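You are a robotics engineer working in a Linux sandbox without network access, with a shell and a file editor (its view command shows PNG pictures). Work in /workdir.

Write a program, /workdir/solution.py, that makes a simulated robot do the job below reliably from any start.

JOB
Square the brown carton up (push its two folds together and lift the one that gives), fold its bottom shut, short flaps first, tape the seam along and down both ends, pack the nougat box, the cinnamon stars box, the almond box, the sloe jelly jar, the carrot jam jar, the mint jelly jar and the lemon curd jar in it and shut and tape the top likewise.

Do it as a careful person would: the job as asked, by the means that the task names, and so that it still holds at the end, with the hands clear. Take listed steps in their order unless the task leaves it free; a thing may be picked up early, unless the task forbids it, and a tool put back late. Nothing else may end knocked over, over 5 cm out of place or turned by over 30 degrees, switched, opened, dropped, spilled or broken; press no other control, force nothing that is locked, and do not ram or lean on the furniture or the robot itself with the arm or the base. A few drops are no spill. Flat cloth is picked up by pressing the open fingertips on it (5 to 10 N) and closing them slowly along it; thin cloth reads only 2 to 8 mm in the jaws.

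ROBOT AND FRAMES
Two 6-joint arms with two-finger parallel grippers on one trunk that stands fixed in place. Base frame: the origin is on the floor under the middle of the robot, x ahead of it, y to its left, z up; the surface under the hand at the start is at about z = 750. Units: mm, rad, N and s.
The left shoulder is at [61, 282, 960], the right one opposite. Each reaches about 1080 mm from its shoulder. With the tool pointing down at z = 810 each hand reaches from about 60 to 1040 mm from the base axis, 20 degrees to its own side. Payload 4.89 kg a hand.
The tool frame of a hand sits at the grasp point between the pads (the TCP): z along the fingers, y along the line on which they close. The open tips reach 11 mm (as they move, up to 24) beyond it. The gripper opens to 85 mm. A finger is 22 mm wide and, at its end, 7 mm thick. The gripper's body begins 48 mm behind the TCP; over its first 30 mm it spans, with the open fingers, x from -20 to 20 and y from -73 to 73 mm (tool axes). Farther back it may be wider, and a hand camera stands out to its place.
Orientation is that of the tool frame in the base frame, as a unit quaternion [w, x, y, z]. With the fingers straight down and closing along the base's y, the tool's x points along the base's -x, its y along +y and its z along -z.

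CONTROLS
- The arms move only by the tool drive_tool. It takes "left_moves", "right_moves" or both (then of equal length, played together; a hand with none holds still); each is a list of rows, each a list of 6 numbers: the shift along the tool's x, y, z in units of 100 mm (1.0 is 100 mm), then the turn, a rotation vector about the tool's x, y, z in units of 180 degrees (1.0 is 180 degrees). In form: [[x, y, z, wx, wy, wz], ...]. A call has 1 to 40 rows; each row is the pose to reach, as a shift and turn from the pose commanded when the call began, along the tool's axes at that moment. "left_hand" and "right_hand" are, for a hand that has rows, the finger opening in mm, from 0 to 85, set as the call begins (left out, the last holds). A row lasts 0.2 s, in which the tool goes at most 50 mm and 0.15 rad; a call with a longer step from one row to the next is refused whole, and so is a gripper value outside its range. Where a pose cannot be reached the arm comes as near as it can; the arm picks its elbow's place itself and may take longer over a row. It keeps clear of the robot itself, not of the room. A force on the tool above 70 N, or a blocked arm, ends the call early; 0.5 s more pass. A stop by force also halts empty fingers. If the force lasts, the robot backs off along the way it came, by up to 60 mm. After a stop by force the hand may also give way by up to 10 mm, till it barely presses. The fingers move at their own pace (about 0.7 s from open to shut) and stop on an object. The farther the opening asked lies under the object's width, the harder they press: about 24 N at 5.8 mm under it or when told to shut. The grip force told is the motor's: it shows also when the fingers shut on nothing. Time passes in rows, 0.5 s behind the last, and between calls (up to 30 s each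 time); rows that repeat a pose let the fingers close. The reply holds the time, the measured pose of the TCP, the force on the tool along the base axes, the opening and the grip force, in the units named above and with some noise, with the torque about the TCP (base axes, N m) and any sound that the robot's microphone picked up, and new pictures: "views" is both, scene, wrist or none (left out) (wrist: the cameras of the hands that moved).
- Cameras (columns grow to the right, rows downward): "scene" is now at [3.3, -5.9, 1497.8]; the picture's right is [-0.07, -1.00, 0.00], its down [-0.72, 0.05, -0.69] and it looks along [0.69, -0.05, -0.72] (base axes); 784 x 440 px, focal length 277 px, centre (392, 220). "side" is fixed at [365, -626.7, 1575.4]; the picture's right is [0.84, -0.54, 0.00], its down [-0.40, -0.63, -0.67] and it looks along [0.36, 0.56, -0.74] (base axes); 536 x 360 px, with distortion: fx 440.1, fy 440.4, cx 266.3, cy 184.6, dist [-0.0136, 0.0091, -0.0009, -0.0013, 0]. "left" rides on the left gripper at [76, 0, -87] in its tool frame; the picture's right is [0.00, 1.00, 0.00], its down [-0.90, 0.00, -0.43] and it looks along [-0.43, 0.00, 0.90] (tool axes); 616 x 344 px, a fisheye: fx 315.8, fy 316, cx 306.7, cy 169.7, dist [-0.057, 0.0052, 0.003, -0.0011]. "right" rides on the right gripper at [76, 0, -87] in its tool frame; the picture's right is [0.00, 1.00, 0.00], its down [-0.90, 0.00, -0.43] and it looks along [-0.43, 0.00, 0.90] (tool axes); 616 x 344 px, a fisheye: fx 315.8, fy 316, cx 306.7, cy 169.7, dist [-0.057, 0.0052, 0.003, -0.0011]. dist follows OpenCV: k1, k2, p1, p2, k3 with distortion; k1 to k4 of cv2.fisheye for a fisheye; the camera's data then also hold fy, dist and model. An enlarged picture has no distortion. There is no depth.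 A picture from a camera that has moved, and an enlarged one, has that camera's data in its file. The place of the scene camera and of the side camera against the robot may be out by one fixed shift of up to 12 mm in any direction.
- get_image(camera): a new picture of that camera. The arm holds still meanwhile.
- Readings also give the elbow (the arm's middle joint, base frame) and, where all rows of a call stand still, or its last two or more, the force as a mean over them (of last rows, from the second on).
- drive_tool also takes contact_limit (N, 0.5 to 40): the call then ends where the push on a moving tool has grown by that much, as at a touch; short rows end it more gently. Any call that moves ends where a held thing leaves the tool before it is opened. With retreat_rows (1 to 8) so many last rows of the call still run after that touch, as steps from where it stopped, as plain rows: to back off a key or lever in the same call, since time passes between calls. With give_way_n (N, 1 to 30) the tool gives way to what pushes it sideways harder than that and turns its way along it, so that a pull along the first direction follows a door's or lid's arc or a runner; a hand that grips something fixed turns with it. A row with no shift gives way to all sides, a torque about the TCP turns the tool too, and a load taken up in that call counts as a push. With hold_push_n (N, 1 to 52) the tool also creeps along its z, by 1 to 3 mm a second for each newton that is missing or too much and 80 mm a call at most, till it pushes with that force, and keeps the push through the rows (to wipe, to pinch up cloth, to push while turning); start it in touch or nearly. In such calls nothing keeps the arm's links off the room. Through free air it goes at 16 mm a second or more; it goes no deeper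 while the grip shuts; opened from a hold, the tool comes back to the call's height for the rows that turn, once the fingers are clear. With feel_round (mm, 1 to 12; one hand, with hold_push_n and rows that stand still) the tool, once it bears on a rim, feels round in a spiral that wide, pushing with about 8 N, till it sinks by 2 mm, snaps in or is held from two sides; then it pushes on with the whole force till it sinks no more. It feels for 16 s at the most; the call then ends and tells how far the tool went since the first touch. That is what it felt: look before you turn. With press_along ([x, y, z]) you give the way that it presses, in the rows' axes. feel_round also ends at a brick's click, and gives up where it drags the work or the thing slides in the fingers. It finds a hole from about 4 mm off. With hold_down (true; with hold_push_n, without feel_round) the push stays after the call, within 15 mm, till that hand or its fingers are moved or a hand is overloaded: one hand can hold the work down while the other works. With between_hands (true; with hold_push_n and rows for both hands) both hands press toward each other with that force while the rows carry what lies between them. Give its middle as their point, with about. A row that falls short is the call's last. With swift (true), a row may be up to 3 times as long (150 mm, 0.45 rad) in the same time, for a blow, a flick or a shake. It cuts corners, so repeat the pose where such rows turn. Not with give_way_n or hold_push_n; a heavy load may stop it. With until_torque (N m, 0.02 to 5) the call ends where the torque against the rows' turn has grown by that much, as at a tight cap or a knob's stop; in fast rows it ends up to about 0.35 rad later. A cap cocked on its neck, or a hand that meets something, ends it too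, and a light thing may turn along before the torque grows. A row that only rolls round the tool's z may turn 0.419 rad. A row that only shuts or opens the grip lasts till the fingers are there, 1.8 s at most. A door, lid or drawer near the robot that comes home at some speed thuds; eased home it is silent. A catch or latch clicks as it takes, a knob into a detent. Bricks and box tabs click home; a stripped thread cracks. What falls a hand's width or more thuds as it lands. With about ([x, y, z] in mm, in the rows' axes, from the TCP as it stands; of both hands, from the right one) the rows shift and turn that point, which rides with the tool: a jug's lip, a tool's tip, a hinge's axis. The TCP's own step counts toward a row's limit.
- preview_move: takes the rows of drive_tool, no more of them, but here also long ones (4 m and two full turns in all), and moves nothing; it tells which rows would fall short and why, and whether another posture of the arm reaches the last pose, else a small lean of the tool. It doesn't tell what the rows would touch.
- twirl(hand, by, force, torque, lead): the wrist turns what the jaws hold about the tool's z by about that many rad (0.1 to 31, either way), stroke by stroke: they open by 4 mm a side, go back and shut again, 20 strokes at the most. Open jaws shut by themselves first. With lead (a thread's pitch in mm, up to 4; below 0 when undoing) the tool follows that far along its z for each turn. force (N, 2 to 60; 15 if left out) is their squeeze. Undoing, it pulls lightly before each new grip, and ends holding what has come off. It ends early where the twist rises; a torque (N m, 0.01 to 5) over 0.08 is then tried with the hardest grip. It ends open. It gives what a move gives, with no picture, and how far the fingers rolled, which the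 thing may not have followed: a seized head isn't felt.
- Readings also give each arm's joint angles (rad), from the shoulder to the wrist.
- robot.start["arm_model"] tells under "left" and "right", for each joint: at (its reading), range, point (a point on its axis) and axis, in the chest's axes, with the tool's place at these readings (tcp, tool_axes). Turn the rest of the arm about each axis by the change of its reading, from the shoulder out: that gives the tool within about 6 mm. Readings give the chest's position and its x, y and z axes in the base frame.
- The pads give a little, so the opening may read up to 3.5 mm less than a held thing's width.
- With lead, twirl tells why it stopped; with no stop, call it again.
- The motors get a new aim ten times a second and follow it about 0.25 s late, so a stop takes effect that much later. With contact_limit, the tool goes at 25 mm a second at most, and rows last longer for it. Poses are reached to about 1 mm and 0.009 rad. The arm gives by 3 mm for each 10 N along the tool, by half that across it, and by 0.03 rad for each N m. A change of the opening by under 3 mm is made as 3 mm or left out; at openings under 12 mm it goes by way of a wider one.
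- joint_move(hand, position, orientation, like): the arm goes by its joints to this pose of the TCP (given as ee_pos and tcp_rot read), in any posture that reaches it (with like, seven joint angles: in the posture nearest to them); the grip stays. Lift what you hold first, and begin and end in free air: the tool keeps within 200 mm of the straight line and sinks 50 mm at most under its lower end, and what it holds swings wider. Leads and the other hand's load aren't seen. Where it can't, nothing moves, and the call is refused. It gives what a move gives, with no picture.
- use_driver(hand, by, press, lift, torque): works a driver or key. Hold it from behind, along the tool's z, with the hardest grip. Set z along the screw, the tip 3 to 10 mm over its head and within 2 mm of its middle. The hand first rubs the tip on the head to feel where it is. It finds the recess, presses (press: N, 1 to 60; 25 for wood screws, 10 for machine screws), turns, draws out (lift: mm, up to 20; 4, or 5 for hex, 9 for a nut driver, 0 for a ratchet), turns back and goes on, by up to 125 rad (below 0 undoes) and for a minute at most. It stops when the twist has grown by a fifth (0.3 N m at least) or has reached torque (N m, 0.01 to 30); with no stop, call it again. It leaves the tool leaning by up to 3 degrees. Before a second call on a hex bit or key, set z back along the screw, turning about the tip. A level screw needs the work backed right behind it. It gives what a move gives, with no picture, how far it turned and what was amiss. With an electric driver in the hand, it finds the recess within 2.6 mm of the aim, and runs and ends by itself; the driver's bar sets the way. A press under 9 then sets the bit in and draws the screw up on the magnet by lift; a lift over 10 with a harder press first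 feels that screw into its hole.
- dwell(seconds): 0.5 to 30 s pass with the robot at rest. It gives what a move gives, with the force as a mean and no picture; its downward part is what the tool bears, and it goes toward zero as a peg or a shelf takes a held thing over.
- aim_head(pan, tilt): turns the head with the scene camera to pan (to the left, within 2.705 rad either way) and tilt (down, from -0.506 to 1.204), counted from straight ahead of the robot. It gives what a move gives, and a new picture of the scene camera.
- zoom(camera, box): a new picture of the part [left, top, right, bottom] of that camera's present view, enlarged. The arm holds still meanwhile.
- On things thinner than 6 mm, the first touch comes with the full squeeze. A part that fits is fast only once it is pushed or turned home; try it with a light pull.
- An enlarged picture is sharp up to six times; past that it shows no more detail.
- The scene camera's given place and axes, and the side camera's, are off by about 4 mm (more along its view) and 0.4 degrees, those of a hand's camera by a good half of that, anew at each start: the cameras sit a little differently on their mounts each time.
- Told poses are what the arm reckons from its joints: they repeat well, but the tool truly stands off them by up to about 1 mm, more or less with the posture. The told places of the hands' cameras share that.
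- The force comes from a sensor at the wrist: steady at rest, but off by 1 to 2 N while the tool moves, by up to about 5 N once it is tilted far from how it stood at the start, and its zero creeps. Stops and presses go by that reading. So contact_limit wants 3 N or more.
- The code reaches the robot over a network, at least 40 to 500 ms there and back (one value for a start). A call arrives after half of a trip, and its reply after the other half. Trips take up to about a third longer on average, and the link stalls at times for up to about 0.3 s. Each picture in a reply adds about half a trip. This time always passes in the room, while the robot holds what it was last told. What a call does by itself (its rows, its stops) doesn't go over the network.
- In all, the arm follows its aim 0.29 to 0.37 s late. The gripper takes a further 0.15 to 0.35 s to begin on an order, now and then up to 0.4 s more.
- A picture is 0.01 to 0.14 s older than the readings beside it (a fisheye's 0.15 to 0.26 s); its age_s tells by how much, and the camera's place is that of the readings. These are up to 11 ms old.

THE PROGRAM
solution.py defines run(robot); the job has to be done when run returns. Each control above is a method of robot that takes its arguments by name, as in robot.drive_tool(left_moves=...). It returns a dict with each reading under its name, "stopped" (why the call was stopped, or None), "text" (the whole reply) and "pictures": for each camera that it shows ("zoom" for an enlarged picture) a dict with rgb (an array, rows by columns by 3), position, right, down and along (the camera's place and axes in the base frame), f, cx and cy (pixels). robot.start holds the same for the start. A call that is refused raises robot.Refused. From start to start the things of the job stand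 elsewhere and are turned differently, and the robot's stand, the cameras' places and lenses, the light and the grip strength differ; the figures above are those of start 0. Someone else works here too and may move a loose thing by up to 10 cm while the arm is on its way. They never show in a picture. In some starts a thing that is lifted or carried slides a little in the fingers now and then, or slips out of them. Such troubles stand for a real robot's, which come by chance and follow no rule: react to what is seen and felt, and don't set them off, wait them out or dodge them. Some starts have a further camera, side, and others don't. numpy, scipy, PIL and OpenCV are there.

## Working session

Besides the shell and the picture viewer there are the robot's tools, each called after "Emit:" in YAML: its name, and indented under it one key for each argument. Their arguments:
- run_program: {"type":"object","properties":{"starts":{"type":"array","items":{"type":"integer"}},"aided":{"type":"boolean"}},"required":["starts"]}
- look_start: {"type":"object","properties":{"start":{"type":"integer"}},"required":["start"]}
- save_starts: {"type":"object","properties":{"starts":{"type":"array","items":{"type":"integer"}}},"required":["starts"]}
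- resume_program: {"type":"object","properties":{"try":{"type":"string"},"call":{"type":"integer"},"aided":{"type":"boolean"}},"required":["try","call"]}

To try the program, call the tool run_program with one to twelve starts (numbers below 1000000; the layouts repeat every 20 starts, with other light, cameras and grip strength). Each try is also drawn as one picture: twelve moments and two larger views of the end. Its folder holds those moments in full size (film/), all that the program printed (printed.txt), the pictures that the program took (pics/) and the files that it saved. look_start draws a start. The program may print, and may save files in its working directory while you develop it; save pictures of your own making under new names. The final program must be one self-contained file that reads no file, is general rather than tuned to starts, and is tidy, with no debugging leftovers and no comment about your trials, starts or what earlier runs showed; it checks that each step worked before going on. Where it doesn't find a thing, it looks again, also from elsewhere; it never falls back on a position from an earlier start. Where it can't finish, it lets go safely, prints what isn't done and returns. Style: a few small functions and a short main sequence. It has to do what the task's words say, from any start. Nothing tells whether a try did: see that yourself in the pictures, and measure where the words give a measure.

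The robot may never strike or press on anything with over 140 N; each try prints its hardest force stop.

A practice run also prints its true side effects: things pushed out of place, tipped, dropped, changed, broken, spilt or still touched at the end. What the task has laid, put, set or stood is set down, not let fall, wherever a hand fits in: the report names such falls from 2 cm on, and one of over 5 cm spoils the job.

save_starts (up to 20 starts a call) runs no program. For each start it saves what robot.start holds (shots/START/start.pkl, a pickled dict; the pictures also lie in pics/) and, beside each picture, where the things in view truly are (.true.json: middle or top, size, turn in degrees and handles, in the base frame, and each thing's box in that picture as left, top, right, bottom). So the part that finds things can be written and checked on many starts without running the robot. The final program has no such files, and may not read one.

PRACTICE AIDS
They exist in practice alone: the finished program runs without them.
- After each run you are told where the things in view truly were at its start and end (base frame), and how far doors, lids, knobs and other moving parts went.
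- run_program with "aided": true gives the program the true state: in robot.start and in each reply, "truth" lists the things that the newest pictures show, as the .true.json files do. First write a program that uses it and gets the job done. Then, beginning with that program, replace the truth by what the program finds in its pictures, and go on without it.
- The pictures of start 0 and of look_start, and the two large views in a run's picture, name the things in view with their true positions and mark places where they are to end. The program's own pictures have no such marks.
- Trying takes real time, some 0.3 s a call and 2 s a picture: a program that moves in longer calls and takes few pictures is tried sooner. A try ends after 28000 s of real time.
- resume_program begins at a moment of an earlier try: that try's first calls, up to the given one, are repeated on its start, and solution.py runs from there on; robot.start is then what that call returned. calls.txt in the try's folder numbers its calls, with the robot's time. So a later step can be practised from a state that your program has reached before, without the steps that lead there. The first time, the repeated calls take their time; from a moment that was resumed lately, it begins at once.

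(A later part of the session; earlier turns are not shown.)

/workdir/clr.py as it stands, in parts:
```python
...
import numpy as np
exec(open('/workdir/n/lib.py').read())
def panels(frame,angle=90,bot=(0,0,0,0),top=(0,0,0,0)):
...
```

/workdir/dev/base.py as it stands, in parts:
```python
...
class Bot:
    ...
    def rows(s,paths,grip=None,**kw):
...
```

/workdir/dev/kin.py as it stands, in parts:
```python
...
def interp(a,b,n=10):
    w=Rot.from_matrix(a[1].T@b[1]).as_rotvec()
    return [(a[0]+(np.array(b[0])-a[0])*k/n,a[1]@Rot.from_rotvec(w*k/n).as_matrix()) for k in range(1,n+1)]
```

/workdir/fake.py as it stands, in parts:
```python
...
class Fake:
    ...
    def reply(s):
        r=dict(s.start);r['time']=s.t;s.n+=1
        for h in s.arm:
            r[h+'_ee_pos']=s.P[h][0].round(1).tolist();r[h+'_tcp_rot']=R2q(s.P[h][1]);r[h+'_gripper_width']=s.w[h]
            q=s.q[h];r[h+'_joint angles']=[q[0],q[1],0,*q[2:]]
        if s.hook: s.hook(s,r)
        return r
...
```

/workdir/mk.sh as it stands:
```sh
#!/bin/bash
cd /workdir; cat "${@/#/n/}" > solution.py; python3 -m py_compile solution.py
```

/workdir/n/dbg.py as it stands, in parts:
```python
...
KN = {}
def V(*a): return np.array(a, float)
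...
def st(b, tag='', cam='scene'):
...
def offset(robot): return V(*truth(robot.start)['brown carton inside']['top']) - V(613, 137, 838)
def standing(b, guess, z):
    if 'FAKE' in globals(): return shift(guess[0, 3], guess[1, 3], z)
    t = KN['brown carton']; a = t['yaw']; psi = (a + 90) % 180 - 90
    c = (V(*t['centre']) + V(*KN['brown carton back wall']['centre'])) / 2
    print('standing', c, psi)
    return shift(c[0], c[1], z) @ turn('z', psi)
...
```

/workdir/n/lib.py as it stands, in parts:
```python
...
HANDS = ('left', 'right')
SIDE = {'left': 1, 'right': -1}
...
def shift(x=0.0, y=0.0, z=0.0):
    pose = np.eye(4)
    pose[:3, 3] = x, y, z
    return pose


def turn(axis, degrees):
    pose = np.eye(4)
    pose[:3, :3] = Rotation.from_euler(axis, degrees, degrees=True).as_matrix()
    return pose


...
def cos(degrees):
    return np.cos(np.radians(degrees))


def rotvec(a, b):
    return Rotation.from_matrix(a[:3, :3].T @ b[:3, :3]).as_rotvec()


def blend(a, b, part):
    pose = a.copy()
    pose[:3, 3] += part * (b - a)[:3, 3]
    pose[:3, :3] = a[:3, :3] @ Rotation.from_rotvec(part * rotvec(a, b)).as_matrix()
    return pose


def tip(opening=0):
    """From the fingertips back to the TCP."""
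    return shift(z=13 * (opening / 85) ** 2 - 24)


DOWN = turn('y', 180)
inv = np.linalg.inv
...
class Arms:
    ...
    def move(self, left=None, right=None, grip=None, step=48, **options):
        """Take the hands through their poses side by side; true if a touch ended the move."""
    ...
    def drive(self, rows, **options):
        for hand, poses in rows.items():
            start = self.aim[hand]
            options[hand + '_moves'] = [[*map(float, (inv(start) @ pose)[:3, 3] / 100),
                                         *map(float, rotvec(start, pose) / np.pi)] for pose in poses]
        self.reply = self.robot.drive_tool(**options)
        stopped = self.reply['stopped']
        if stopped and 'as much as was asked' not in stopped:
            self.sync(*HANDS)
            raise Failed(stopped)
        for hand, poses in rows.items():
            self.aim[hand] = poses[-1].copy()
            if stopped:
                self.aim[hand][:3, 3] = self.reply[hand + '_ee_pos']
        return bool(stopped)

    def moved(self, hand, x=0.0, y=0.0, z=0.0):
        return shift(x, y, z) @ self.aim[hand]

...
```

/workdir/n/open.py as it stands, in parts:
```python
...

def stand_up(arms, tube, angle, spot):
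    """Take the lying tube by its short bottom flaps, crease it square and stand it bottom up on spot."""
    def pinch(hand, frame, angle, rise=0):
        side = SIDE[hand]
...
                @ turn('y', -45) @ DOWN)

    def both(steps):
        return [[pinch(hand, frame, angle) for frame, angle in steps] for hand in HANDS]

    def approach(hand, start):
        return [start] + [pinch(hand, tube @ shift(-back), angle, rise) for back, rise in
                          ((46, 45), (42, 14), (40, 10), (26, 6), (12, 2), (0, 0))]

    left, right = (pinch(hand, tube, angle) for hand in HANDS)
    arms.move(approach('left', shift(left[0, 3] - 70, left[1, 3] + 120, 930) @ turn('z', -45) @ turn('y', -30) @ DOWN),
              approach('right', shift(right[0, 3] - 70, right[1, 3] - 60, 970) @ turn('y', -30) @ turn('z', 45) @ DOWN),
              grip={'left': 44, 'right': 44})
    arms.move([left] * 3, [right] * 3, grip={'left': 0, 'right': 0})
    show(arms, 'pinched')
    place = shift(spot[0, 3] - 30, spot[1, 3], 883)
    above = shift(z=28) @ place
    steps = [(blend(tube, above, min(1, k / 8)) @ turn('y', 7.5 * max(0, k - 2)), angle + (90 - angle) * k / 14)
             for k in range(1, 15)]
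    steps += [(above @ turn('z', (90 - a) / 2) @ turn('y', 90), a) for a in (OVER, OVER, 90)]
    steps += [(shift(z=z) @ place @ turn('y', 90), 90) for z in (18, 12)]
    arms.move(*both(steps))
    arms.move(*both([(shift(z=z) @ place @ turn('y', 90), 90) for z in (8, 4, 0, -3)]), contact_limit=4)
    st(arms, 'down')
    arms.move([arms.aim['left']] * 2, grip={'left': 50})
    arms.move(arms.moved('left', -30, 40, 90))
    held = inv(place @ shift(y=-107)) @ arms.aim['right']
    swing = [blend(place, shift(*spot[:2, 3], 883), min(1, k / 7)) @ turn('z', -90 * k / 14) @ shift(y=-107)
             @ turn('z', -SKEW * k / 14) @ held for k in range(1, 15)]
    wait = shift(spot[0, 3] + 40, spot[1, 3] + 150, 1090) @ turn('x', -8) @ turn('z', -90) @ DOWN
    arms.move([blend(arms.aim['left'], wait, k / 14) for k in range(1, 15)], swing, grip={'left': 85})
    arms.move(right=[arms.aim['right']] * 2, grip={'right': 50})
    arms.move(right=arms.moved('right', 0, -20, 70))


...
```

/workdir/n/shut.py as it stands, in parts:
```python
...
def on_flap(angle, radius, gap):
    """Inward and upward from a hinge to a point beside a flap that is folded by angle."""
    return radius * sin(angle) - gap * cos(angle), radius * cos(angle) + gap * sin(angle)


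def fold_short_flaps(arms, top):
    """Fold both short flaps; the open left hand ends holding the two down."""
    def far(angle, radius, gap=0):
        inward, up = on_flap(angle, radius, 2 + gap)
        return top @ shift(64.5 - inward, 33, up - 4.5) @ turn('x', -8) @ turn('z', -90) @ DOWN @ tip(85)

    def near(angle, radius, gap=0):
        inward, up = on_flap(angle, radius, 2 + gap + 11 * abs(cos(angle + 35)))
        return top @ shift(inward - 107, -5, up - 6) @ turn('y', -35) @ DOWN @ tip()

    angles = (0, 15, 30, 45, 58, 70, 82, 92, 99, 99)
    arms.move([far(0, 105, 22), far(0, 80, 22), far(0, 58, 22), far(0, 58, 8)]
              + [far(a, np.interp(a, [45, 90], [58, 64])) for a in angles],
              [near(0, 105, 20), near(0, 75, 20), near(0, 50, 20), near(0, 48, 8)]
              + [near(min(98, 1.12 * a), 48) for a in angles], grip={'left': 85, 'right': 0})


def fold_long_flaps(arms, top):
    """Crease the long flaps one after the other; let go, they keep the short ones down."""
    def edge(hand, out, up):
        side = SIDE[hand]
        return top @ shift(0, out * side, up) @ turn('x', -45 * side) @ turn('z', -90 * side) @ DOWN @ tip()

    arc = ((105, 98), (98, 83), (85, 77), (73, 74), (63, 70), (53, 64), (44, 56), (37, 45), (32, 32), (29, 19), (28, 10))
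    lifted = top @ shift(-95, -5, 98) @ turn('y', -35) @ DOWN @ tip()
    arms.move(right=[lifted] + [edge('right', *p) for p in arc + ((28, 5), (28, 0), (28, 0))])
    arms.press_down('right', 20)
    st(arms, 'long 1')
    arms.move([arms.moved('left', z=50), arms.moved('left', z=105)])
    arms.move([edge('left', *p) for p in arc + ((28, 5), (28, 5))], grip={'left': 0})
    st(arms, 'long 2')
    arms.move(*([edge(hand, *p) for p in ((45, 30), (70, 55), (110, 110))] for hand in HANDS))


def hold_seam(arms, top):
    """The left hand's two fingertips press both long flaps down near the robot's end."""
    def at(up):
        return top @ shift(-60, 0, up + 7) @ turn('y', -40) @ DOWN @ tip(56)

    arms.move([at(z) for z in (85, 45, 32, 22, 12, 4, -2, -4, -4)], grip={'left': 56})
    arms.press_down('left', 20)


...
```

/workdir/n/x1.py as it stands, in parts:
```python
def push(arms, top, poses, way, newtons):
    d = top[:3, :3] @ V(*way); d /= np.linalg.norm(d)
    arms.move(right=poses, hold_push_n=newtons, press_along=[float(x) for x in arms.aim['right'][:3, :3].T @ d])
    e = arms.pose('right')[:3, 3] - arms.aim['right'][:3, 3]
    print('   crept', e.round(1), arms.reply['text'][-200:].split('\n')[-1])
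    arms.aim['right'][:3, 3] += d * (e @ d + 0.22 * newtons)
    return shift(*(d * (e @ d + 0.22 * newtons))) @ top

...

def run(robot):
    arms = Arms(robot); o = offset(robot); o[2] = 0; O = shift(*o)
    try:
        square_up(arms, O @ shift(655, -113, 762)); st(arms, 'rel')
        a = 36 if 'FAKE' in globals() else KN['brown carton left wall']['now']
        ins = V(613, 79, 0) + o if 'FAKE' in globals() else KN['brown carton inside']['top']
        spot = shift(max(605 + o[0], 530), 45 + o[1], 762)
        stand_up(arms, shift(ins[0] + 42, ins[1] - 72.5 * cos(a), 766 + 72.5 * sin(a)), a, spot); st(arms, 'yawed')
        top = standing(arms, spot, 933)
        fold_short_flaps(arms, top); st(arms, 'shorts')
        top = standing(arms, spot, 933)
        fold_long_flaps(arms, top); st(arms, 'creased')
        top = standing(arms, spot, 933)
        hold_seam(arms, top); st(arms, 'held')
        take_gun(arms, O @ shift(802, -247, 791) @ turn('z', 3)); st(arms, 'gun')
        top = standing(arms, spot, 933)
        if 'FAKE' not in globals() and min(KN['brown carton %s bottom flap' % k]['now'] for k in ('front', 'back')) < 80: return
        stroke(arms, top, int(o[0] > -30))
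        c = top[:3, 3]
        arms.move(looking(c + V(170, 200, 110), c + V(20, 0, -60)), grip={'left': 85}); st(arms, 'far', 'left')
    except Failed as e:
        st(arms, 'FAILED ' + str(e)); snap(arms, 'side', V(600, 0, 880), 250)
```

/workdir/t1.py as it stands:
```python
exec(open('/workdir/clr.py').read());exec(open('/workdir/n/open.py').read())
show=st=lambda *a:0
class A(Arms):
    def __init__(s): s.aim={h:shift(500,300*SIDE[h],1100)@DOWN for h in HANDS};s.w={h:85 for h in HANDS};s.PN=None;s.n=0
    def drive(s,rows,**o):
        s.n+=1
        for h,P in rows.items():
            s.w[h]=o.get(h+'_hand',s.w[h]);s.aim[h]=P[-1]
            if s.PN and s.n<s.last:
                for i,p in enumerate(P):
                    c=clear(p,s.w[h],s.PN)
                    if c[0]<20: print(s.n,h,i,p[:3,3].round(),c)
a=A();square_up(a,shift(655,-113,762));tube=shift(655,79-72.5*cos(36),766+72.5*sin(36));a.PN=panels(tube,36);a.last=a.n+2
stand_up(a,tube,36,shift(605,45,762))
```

View /workdir/v/a.png

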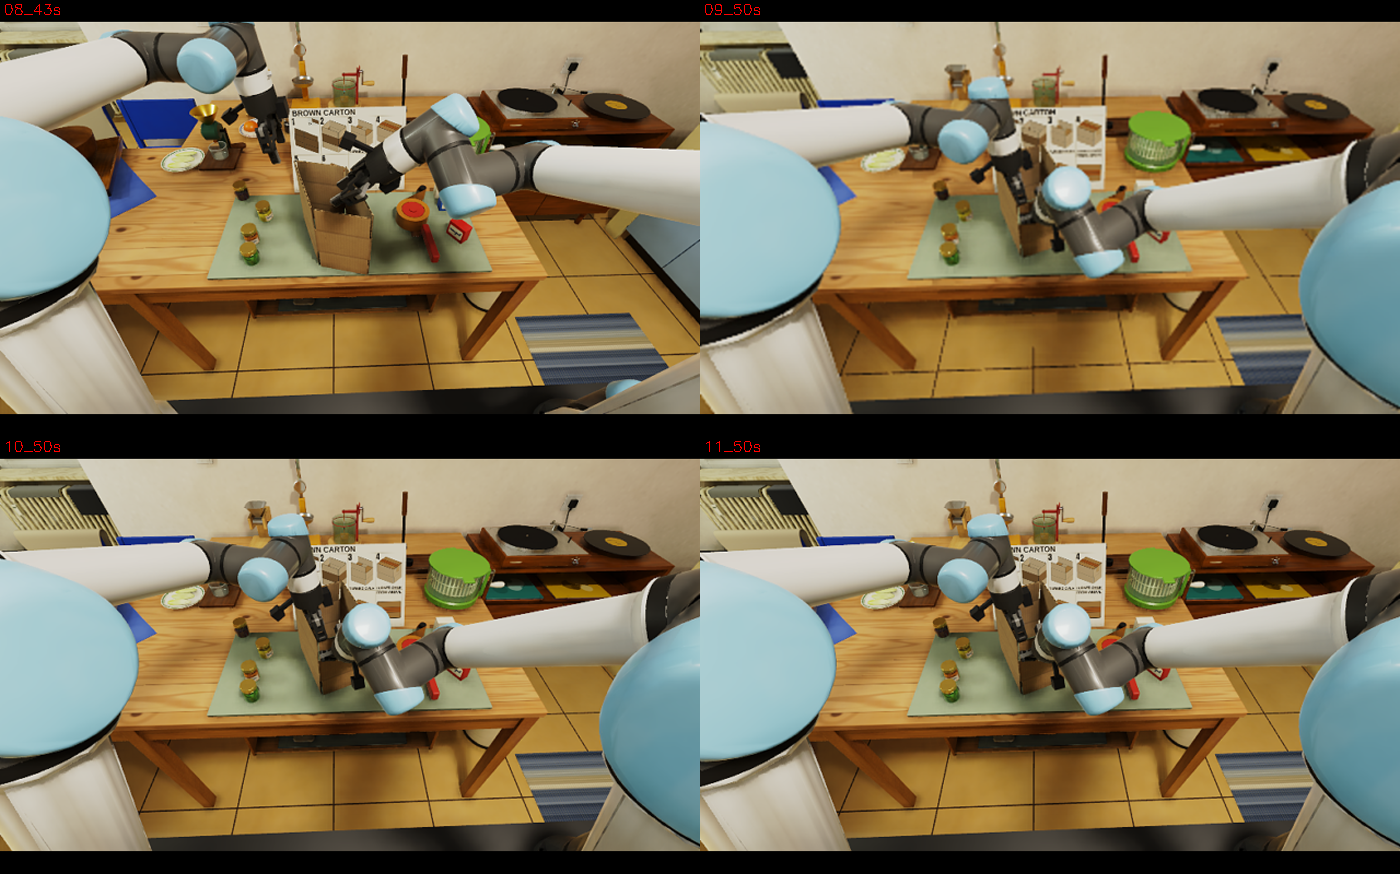

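```bash
cd /workdir; python3 - <<'E'
s=open('n/open.py').read()
a=s.index("def stand_up")
s=s[:a]+'''def stand_up(arms, tube, angle, spot):
    """Take the lying tube by its short bottom flaps, crease it square and stand it bottom up on spot."""
    def pinch(hand, frame, angle, rise=0):
        side = SIDE[hand]
        along = {'left': 2, 'right': -14}[hand] + rise
        return (frame @ shift(-103, 105 * side) @ turn('x', 90 - angle) @ shift(0, 2 * side, along)
                @ turn('y', -PITCH) @ DOWN @ turn('z', 90 + 90 * side))

    def both(steps):
        return [[pinch(hand, frame, angle) for frame, angle in steps] for hand in HANDS]

    def approach(hand, start):
        return [start] + [pinch(hand, tube @ shift(-back), angle, rise) for back, rise in
                          ((42, 25), (40, 10), (40, 10), (26, 6), (12, 2), (0, 0))]

    left, right = (pinch(hand, tube, angle) for hand in HANDS)
    arms.move(approach('left', shift(left[0, 3] - 60, left[1, 3] + 70, 930) @ turn('y', -25) @ turn('z', -150) @ DOWN),
              approach('right', shift(right[0, 3] - 55, right[1, 3] - 50, 930) @ turn('y', -25) @ turn('z', 45) @ DOWN),
              grip={'left': 44, 'right': 44})
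    arms.move([left] * 3, [right] * 3, grip={'left': 0, 'right': 0})
    show(arms, 'pinched')
    place = shift(spot[0, 3] - 30, spot[1, 3], 883)
    above = shift(z=28) @ place
    steps = [(blend(tube, above, min(1, k / 8)) @ turn('y', 7.5 * max(0, k - 2)), angle + (90 - angle) * k / 14)
             for k in range(1, 15)]
    steps += [(above @ turn('z', (90 - a) / 2) @ turn('y', 90), a) for a in [OVER] * 7 + [90]]
    steps += [(shift(z=z) @ place @ turn('y', 90), 90) for z in (18, 12)]
    arms.move(*both(steps))
    arms.move(*both([(shift(z=z) @ place @ turn('y', 90), 90) for z in (8, 4, 0, -3)]), contact_limit=4)
    st(arms, 'down')
    arms.move(right=[arms.aim['right']] * 2, grip={'right': 44})
    held = inv(place) @ arms.aim['left']
    swing = [blend(place, shift(*spot[:2, 3], 883), min(1, k / 6)) @ turn('z', 90 * k / 11) @ held for k in range(1, 12)]
    clear = arms.moved('right', -20, -40, 90)
    wait = shift(spot[0, 3] - 90, spot[1, 3] - 260, 1050) @ turn('y', -35) @ DOWN
    arms.move([arms.aim['left']] + swing, [clear] + [blend(clear, wait, k / 11) for k in range(1, 12)])
    arms.move([arms.aim['left']] * 2, grip={'left': 50})
    arms.move([arms.moved('left', 0, 20, 70), shift(spot[0, 3] + 80, spot[1, 3] + 100, 1070) @ turn('x', -20) @ turn('z', -90) @ DOWN])


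OVER, PITCH = 135, 45
'''
open('n/open.py','w').write(s)
s=open('n/shut.py').read()
s=s.replace("top @ shift(64.5 - inward, 33, up - 4.5)","top @ shift(64.5 - inward, np.interp(angle, [30, 70], [0, 33]), up - 4.5)")
open('n/shut.py','w').write(s)
s=open('n/lib.py').read()
s=s.replace("""        if stopped and 'as much as was asked' not in stopped:
""","""        if 'out of reach' in self.reply['text']:
            stopped = 'a pose was out of reach'
        if stopped and 'as much as was asked' not in stopped:
""")
open('n/lib.py','w').write(s)
s=open('n/x1.py').read()
a=s.index("def run(robot)")
s=s[:a]+s[a:].replace("def run(robot):\n    arms = Arms(robot); o = offset(robot); o[2] = 0; O = shift(*o)","def run(robot):\n    o = offset(robot); o[2] = 0; job(Arms(robot), o)\ndef job(arms, o):\n    O = shift(*o)")
open('n/x1.py','w').write(s)
E
cat > n/pv.py <<'E'
class Plan(Arms):
    "records rows instead of driving"
    def __init__(s, robot):
        super().__init__(robot); s.log = []; s.n = 0
    def drive(s, rows, **o):
        s.n += 1; m = len(next(iter(rows.values())))
        for i in range(m):
            for h in rows: s.aim[h] = rows[h][i].copy()
            s.log.append((s.n, i, dict(s.aim), i == m - 1))
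        return False
    def sync(s, *h): pass
    def press_down(s, *a): pass
    def pose(s, h): return s.aim[h] if hasattr(s, 'aim') else super().pose(h)
def dist(a, b): return np.linalg.norm((a - b)[:3, 3]), np.linalg.norm(rotvec(a, b))
def preview(robot, log, tag):
    home = Arms(robot).aim; keep = []
    for e in log:
        if not keep or max(max(d[0] / 45, d[1] / .3) for d in (dist(keep[-1][2][h], e[2][h]) for h in HANDS)) > (.2 if e[3] else 1): keep.append(e)
    while keep:
        cur = home; L = {h: np.zeros(2) for h in HANDS}; n = 0
        for e in keep[:40]:
            for h in HANDS: L[h] += dist(cur[h], e[2][h])
            if max(max(v[0] / 3900, v[1] / 12.3) for v in L.values()) > 1: break
            cur = e[2]; n += 1
        part = keep[:n]; keep = keep[n:]
        r = robot.preview_move(**{h + '_moves': [[*map(float, (inv(home[h]) @ e[2][h])[:3, 3] / 100), *map(float, rotvec(home[h], e[2][h]) / np.pi)] for e in part] for h in HANDS})
        t = [x for x in r['text'].split('\n') if not any(x.startswith(k) for k in ('left_', 'right_', 'time', 'chest', 'head', 'left joints', 'right joints'))]
        print(tag, 'calls', part[0][:2], part[-1][:2], t)
        import re
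        for k in sorted({int(k) for k in re.findall(r'row (\d+)', ' '.join(t))})[:6]:
            print('     row', k, part[k - 1][:2], *[part[k - 1][2][h][:3, 3].round() for h in HANDS])
def run(robot):
    global FAKE, st, show, snap
    FAKE = 1; st = show = snap = lambda *a, **k: 0
    for o in OFFS:
        p = Plan(robot); job(p, V(*o, 0)); preview(robot, p.log, o)
OFFS = [(-50, -50), (-100, -50), (50, -50), (0, 0), (-100, 100), (-55, -112)]
E
python3 t1.py | tail -12;./mk.sh lib.py dbg.py open.py shut.py x1.py; for s in 4 1 16; do echo == $s; python3 fake.py $s 2>&1 | grep -E '!!|Error|File|^time'; done; ./mk.sh lib.py dbg.py open.py shut.py x1.py pv.py; python3 fake.py 14 2>&1 | tail -5 | cut -c1-200
```

```text
5 left 24 [552. 125. 811.] (7.7, 'ulB', [63.4, 17.0, -93.0])
5 right 12 [ 502. -114.  888.] (15.8, 'ulB', [0.0, -29.0, 20.5])
5 right 13 [ 503. -111.  877.] (5.8, 'ulB', [-11.0, -29.0, 20.5])
5 right 14 [ 504. -108.  866.] (3.0, 'ulB', [-11.0, -25.5, 20.5])
5 right 15 [ 505. -106.  856.] (5.4, 'rsB', [-11.0, -29.0, 20.5])
5 right 16 [ 506. -103.  845.] (6.0, 'rsB', [-11.0, -25.5, 20.5])
5 right 17 [ 508. -100.  835.] (7.6, 'ulB', [-11.0, 29.0, 20.5])
5 right 18 [509. -97. 824.] (11.3, 'ulB', [-11.0, 29.0, 20.5])
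5 right 19 [510. -95. 813.] (14.7, 'ulB', [-11.0, 31.0, 10.5])
5 right 22 [526. -79. 802.] (13.7, 'ulB', [-11.0, 36.0, -16.5])
5 right 23 [540. -76. 800.] (2.1, 'ulB', [-12.0, 43.0, -23.1])
5 right 24 [552. -75. 799.] (-1.8, 'ulB', [-14.0, 44.0, -31.0])
== 4
  !! near call 1 {'r-roll': (-4, 15)}
  !! near call 2 {'r-roll': (8, 10)}
  !! near call 5 {'r-board': (6, 24)}
  !! near call 6 {'r-board': (6, 0)}
  !! REACH call 7 {'left': (39, True, array([ 0.27,  0.61,  1.14,  0.99,  1.38, -2.95]))}
  !! REACH call 8 {'left': (3, True, array([ 0.27,  0.61,  1.17,  1.02,  1.38, -2.95]))}
  !! REACH call 10 {'left': (2, True, array([ 0.27,  0.61,  1.17,  1.02,  1.38, -2.95]))}
time 121.70000000000005 calls 52
== 1
  !! near call 1 {'r-roll': (-4, 16)}
  !! near call 2 {'r-roll': (8, 10)}
  !! REACH call 5 {'left': (24, False, array([ 0.69,  0.9 ,  1.8 ,  3.09,  2.67, -3.11]))}
  !! near call 5 {'r-board': (6, 24)}
  !! REACH call 6 {'left': (2, False, array([ 0.69,  0.9 ,  1.8 ,  3.09,  2.67, -3.11]))}
  !! near call 6 {'r-board': (6, 0)}
  !! REACH call 7 {'left': (39, True, array([ 0.24,  0.88,  0.66,  0.78,  1.4 , -2.97]))}
  !! REACH call 8 {'left': (3, True, array([ 0.24,  0.88,  0.7 ,  0.81,  1.4 , -2.97]))}
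  !! REACH call 10 {'left': (2, True, array([ 0.24,  0.88,  0.7 ,  0.81,  1.4 , -2.97]))}
  !! REACH call 54 {'left': (19, False, array([-0.05,  1.48, -0.13,  0.02,  0.7 ,  0.18]))}
time 124.30000000000003 calls 54
== 16
  !! near call 1 {'r-roll': (-4, 15)}
  !! near call 2 {'r-roll': (8, 10)}
  !! REACH call 5 {'left': (24, False, array([ 0.64,  0.8 ,  2.38,  3.67,  2.65, -3.21]))}
  !! near call 5 {'r-trunk': (-9, 19), 'r-board': (6, 24)}
  !! REACH call 6 {'left': (2, False, array([ 0.64,  0.8 ,  2.38,  3.67,  2.65, -3.21]))}
  !! near call 6 {'r-board': (6, 0)}
  !! REACH call 7 {'left': (39, False, array([ 0.05,  0.42,  1.43,  1.07,  1.53, -3.1 ]))}
  !! REACH call 8 {'left': (3, False, array([ 0.05,  0.43,  1.45,  1.1 ,  1.53, -3.1 ]))}
  !! REACH call 10 {'left': (4, True, array([-0.02,  0.35,  1.58,  1.16,  1.38, -2.95]))}
time 121.70000000000005 calls 52
(-55, -112) calls (1, 0) (12, 1) []
(-55, -112) calls (12, 3) (23, 1) []
(-55, -112) calls (23, 3) (34, 17) []
(-55, -112) calls (34, 19) (34, 19) []
time 11.5 calls 23
```

```bash
cd /workdir; python3 - <<'E'
s=open('n/open.py').read()
s=s.replace(" @ DOWN @ turn('z', 90 + 90 * side))"," @ DOWN)").replace("@ turn('y', -25) @ turn('z', -150) @ DOWN","@ turn('z', -45) @ turn('y', -30) @ DOWN")
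s=s.replace("wait = shift(spot[0, 3] - 90, spot[1, 3] - 260, 1050) @ turn('y', -35) @ DOWN","wait = shift(spot[0, 3] + 60, spot[1, 3] - 190, 1070) @ turn('x', 20) @ turn('z', 90) @ DOWN")
s=s.replace("    arms.move([arms.moved('left', 0, 20, 70), shift(spot[0, 3] + 80, spot[1, 3] + 100, 1070) @ turn('x', -20) @ turn('z', -90) @ DOWN])","    arms.move([arms.moved('left', 0, 20, 60), arms.moved('left', -20, 110, 80)])")
open('n/open.py','w').write(s)
s=open('n/shut.py').read()
a=s.index("def fold_short_flaps");b=s.index("def hold_seam")
s=s[:a]+'''def fold_short_flaps(arms, top):
    """Fold both short flaps; the open right hand ends holding the two down."""
    def far(angle, radius, gap=0):
        inward, up = on_flap(angle, radius, 2 + gap)
        across = np.interp(angle, [30, 70], [0, -33])
        return top @ shift(64.5 - inward, across, up - 4.5) @ turn('x', 8) @ turn('z', 90) @ DOWN @ tip(85)

    def near(angle, radius, gap=0):
        inward, up = on_flap(angle, radius, 2 + gap + 11 * abs(cos(angle + 35)))
        return top @ shift(inward - 107, 5, up - 6) @ turn('y', -35) @ DOWN @ tip()

    angles = (0, 15, 30, 45, 58, 70, 82, 92, 99, 99)
    arms.move([near(0, 110, 20), near(0, 75, 20), near(0, 50, 20), near(0, 48, 8)]
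              + [near(min(98, 1.12 * a), 48) for a in angles],
              [far(0, 110, 22), far(0, 80, 22), far(0, 58, 22), far(0, 58, 8)]
              + [far(a, np.interp(a, [45, 90], [58, 64])) for a in angles], grip={'left': 0, 'right': 85})


def fold_long_flaps(arms, top):
    """Crease the long flaps one after the other; let go, they keep the short ones down."""
    def edge(hand, out, up):
        side = SIDE[hand]
        return top @ shift(0, out * side, up) @ turn('x', -45 * side) @ turn('z', -90 * side) @ DOWN @ tip()

    arc = ((105, 98), (98, 83), (85, 77), (73, 74), (63, 70), (53, 64), (44, 56), (37, 45), (32, 32), (29, 19), (28, 10))
    lifted = top @ shift(-95, 5, 98) @ turn('y', -35) @ DOWN @ tip()
    arms.move([lifted] + [edge('left', *p) for p in arc + ((28, 5), (28, 0), (28, 0))])
    arms.press_down('left', 20)
    st(arms, 'long 1')
    arms.move(right=[arms.moved('right', z=50), arms.moved('right', z=105)])
    arms.move(right=[edge('right', *p) for p in arc + ((28, 5), (28, 5))], grip={'right': 0})
    st(arms, 'long 2')
    arms.move(*([edge(hand, *p) for p in ((45, 30), (70, 55), (110, 110))] for hand in HANDS))


'''+s[b:]
open('n/shut.py','w').write(s)
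E
./mk.sh lib.py dbg.py open.py shut.py x1.py; for s in 4 1 16; do echo == $s; python3 fake.py $s 2>&1 | grep -E '!!|Error|File|^time'; done; ./mk.sh lib.py dbg.py open.py shut.py x1.py pv.py; python3 fake.py 14 2>&1 | tail -2 | cut -c1-200
```

```text
== 4
  !! near call 1 {'r-roll': (-4, 15)}
  !! near call 2 {'r-roll': (8, 10)}
  !! near call 5 {'r-board': (6, 22)}
  !! near call 6 {'r-board': (6, 0)}
time 124.50000000000003 calls 52
== 1
  !! near call 1 {'r-roll': (-4, 16)}
  !! near call 2 {'r-roll': (8, 10)}
  !! near call 5 {'r-board': (6, 22)}
  !! near call 6 {'r-board': (6, 0)}
  !! REACH call 54 {'left': (19, False, array([-0.05,  1.44, -0.05,  0.06,  0.7 ,  0.18]))}
time 127.10000000000001 calls 54
== 16
  !! near call 1 {'r-roll': (-4, 15)}
  !! near call 2 {'r-roll': (8, 10)}
  !! near call 5 {'r-trunk': (-9, 17), 'r-board': (6, 22)}
  !! near call 6 {'r-board': (6, 0)}
time 124.50000000000003 calls 52
(-55, -112) calls (34, 17) (34, 19) []
time 11.5 calls 23
```

Emit:
run_program:
  starts: [14]
  aided: true

```text
start 14: the program ran to its end; ended at 4 s after 23 calls; force stops 0; side effects: none; picture: runs/020_start14/film.png
truly, at the start (base frame, mm): brown carton middle [649.0, 102.0, 764.0], turned -90.0 degrees; nougat box middle [612.0, -365.0, 792.0], turned 34.0 degrees; brown carton inside top [607.0, 102.0, 838.0], turned -90.0 degrees; cinnamon stars box middle [745.0, -366.0, 792.0], turned -90.0 degrees; almond box middle [811.0, -367.0, 792.0], turned -90.0 degrees; sloe jelly jar middle [827.0, 370.0, 794.0], turned 162.0 degrees; carrot jam jar middle [615.0, 295.0, 794.0], turned -74.0 degrees; mint jelly jar middle [539.0, 282.0, 794.0], turned 78.0 degrees; lemon curd jar middle [718.0, 270.0, 794.0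], turned -20.0 degrees; red tape gun middle [651.0, -240.0, 791.0], turned 3.0 degrees; brown carton right bottom flap middle [567.0, -76.0, 766.0], turned to -0.0 degrees (shut 90.0, open 0.0); brown carton left wall middle [649.0, 134.0, 770.0], turned to 2.0 degrees (shut 90.0, open 0.0); brown carton left top flap middle [730.0, 134.0, 770.0], turned to 0.0 degrees (shut 90.0, open 0.0); brown carton back bottom flap middle [563.0, -43.0, 773.0], turned to 0.0 degrees (shut 90.0, open 0.0); brown carton right wall middle [648.0, -76.0, 766.0], turned to 2.0 degrees (shut 90.0, open 0.0); brown carton left bottom flap middle [568.0, 135.0, 770.0], turned to 0.0 degrees (shut 90.0, open 0.0)
truly, at the end (base frame, mm): brown carton middle [649.0, 102.0, 764.0], turned -90.0 degrees; nougat box middle [612.0, -365.0, 792.0], turned 34.0 degrees; brown carton inside top [607.0, 102.0, 838.0], turned -90.0 degrees; cinnamon stars box middle [745.0, -366.0, 792.0], turned -90.0 degrees; almond box middle [811.0, -367.0, 792.0], turned -90.0 degrees; sloe jelly jar middle [827.0, 370.0, 794.0], turned 162.0 degrees; carrot jam jar middle [615.0, 295.0, 794.0], turned -74.0 degrees; mint jelly jar middle [539.0, 282.0, 794.0], turned 78.0 degrees; lemon curd jar middle [718.0, 270.0, 794.0], turned -20.0 degrees; red tape gun middle [651.0, -240.0, 791.0], turned 3.0 degrees; brown carton right bottom flap middle [567.0, -76.0, 766.0], turned to -0.0 degrees (shut 90.0, open 0.0); brown carton left wall middle [649.0, 134.0, 770.0], turned to 2.0 degrees (shut 90.0, open 0.0); brown carton left top flap middle [730.0, 134.0, 770.0], turned to 0.0 degrees (shut 90.0, open 0.0); brown carton back bottom flap middle [563.0, -43.0, 773.0], turned to 0.0 degrees (shut 90.0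, open 0.0); brown carton left bottom flap middle [568.0, 135.0, 770.0], turned to 0.0 degrees (shut 90.0, open 0.0); brown carton back wall middle [648.0, -43.0, 773.0], turned to 178.0 degrees (shut 90.0, open 0.0)
truly, parts that move: brown carton right bottom flap turns from 90 (shut) to 0 (open) degrees: -0 at the start, -0 to -0 on the way, -0 at the end; brown carton left wall turns from 90 (shut) to 0 (open) degrees: 2 at the start, 2 to 2 on the way, 2 at the end; brown carton left top flap turns from 90 (shut) to 0 (open) degrees: 0 at the start, 0 to 0 on the way, 0 at the end; brown carton back bottom flap turns from 90 (shut) to 0 (open) degrees: 0 at the start, 0 to 0 on the way, 0 at the end; brown carton right wall turns from 90 (shut) to 0 (open) degrees: 2 at the start, 2 to 2 on the way, 2 at the end; brown carton left bottom flap turns from 90 (shut) to 0 (open) degrees: 0 at the start, 0 to 0 on the way, 0 at the end; brown carton back wall turns from 90 (shut) to 0 (open) degrees: 178 at the start, 178 to 178 on the way, 178 at the end
, 0.812]
   crept [0. 0. 0.] head pan, tilt: [-0.035, 0.812]
   crept [0. 0. 0.] head pan, tilt: [-0.035, 0.812]
(50, -50) calls (1, 0) (10, 24) ['every row is in reach']
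(50, -50) calls (12, 1) (22, 4) ['every row is in reach']
(50, -50) calls (23, 1) (36, 8) ['every row is in reach']
(50, -50) calls (36, 11) (36, 19) ['left hand would fall short: row 2, 3, 4 (row 2: joint 3 at its end (1 is at the shoulder); short by 16.0 mm and 0.279 rad; no clear posture reaches the last pose from here; it does with the tool turned by [-0.052, -0.07, 0.524] rad about the base axes)']
     row 2 (36, 14) [760. 146. 985.] [ 503. -157. 1236.]
   crept [0. 0. 0.] head pan, tilt: [-0.035, 0.812]
   crept [0. 0. 0.] head pan, tilt: [-0.035, 0.812]
   crept [0. 0. 0.] head pan, tilt: [-0.035, 0.812]
(0, 0) calls (1, 0) (10, 24) ['every row is in reach']
(0, 0) calls (12, 1) (22, 4) ['every row is in reach']
(0, 0) calls (23, 1) (36, 8) ['every row is in reach']
(0, 0) calls (36, 11) (36, 19) ['every row is in reach']
(-100, 100) calls (1, 0) (10, 24) ["left hand would fall short: row 22, 23, 24 (row 22: the arm would meet the robot's body; short by 20.0 mm and 0.175 rad; another posture of the arm reaches the last pose)", "right hand would fall short: row 24 (row 24: the arm would meet the robot's body; short by 7.0 mm and 0.087 rad; another posture of the arm reaches the last pose)"]
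     row 22 (5, 11) [400. 254. 883.] [403. -11. 877.]
     row 24 (5, 17) [410. 205. 826.] [410.   5. 813.]
(-100, 100) calls (12, 1) (22, 4) ['every row is in reach']
(-100, 100) calls (23, 1) (34, 14) ['every row is in reach']
(-100, 100) calls (34, 17) (34, 19) ['every row is in reach']
(-55, -112) calls (1, 0) (10, 24) ["left hand would fall short: row 22, 23 (row 22: the arm would meet the robot's body; short by 10.0 mm and 0.087 rad; another posture of the arm reaches the last pose)", "right hand would fall short: row 22 (row 22: the arm would meet the robot's body; short by 32.0 mm and 0.436 rad; another posture of the arm reaches the last pose)"]
     row 22 (5, 17) [455.  -7. 826.] [ 455. -207.  813.]
(-55, -112) calls (12, 1) (22, 4) ['every row is in reach']
(-55, -112) calls (23, 1) (34, 14) ["right hand would fall short: row 24, 25, 26, 27 (row 24: the arm would meet the robot's body; short by 4.0 mm and 0.0 rad; another posture of the arm reaches the last pose)"]
     row 24 (29, 11) [595.  -4. 954.] [ 293.  -69. 1086.]
(-55, -112) calls (34, 17) (34, 19) ['every row is in reach']
```

```bash
cd /workdir; grep -v crept runs/020_start14/printed.txt | head -14 | cut -c1-600
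```

```text
(-50, -50) calls (1, 0) (10, 24) ['every row is in reach']
(-50, -50) calls (12, 1) (22, 4) ['every row is in reach']
(-50, -50) calls (23, 1) (34, 14) ['every row is in reach']
(-50, -50) calls (34, 17) (34, 19) ['every row is in reach']
(-100, -50) calls (1, 0) (12, 2) ["left hand would fall short: row 22 (row 22: the arm would meet the robot's body; short by 9.0 mm and 0.087 rad; another posture of the arm reaches the last pose)", "right hand would fall short: row 21, 22 (row 21: the arm would meet the robot's body; short by 10.0 mm and 0.122 rad; another posture of the arm reaches the last pose)"]
     row 21 (5, 14) [405.  79. 854.] [ 406. -153.  845.]
     row 22 (5, 17) [410.  55. 826.] [ 410. -145.  813.]
(-100, -50) calls (12, 3) (23, 3) ['every row is in reach']
(-100, -50) calls (23, 5) (34, 19) ['every row is in reach']
(50, -50) calls (1, 0) (10, 24) ['every row is in reach']
(50, -50) calls (12, 1) (22, 4) ['every row is in reach']
(50, -50) calls (23, 1) (36, 8) ['every row is in reach']
(50, -50) calls (36, 11) (36, 19) ['left hand would fall short: row 2, 3, 4 (row 2: joint 3 at its end (1 is at the shoulder); short by 16.0 mm and 0.279 rad; no clear posture reaches the last pose from here; it does with the tool turned by [-0.052, -0.07, 0.524] rad about the base axes)']
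     row 2 (36, 14) [760. 146. 985.] [ 503. -157. 1236.]
```

```bash
cd /workdir; python3 - <<'E'
s=open('n/x1.py').read()
s=s.replace("        top = standing(arms, spot, 933)\n        fold_short","        if 'FAKE' not in globals() and KN['brown carton']['centre'][2] < 870: return\n        top = standing(arms, spot, 933)\n        fold_short")
s=s.replace("; print('   crept'","").replace("    print('   crept', e.round(1), arms.reply['text'][-200:].split('\\n')[-1])","    show(arms, '   crept %s' % e.round(1))")
open('n/x1.py','w').write(s)
E
./mk.sh lib.py dbg.py open.py shut.py x1.py; python3 fake.py 14 | tail -1
```

```text
time 127.10000000000001 calls 54
```

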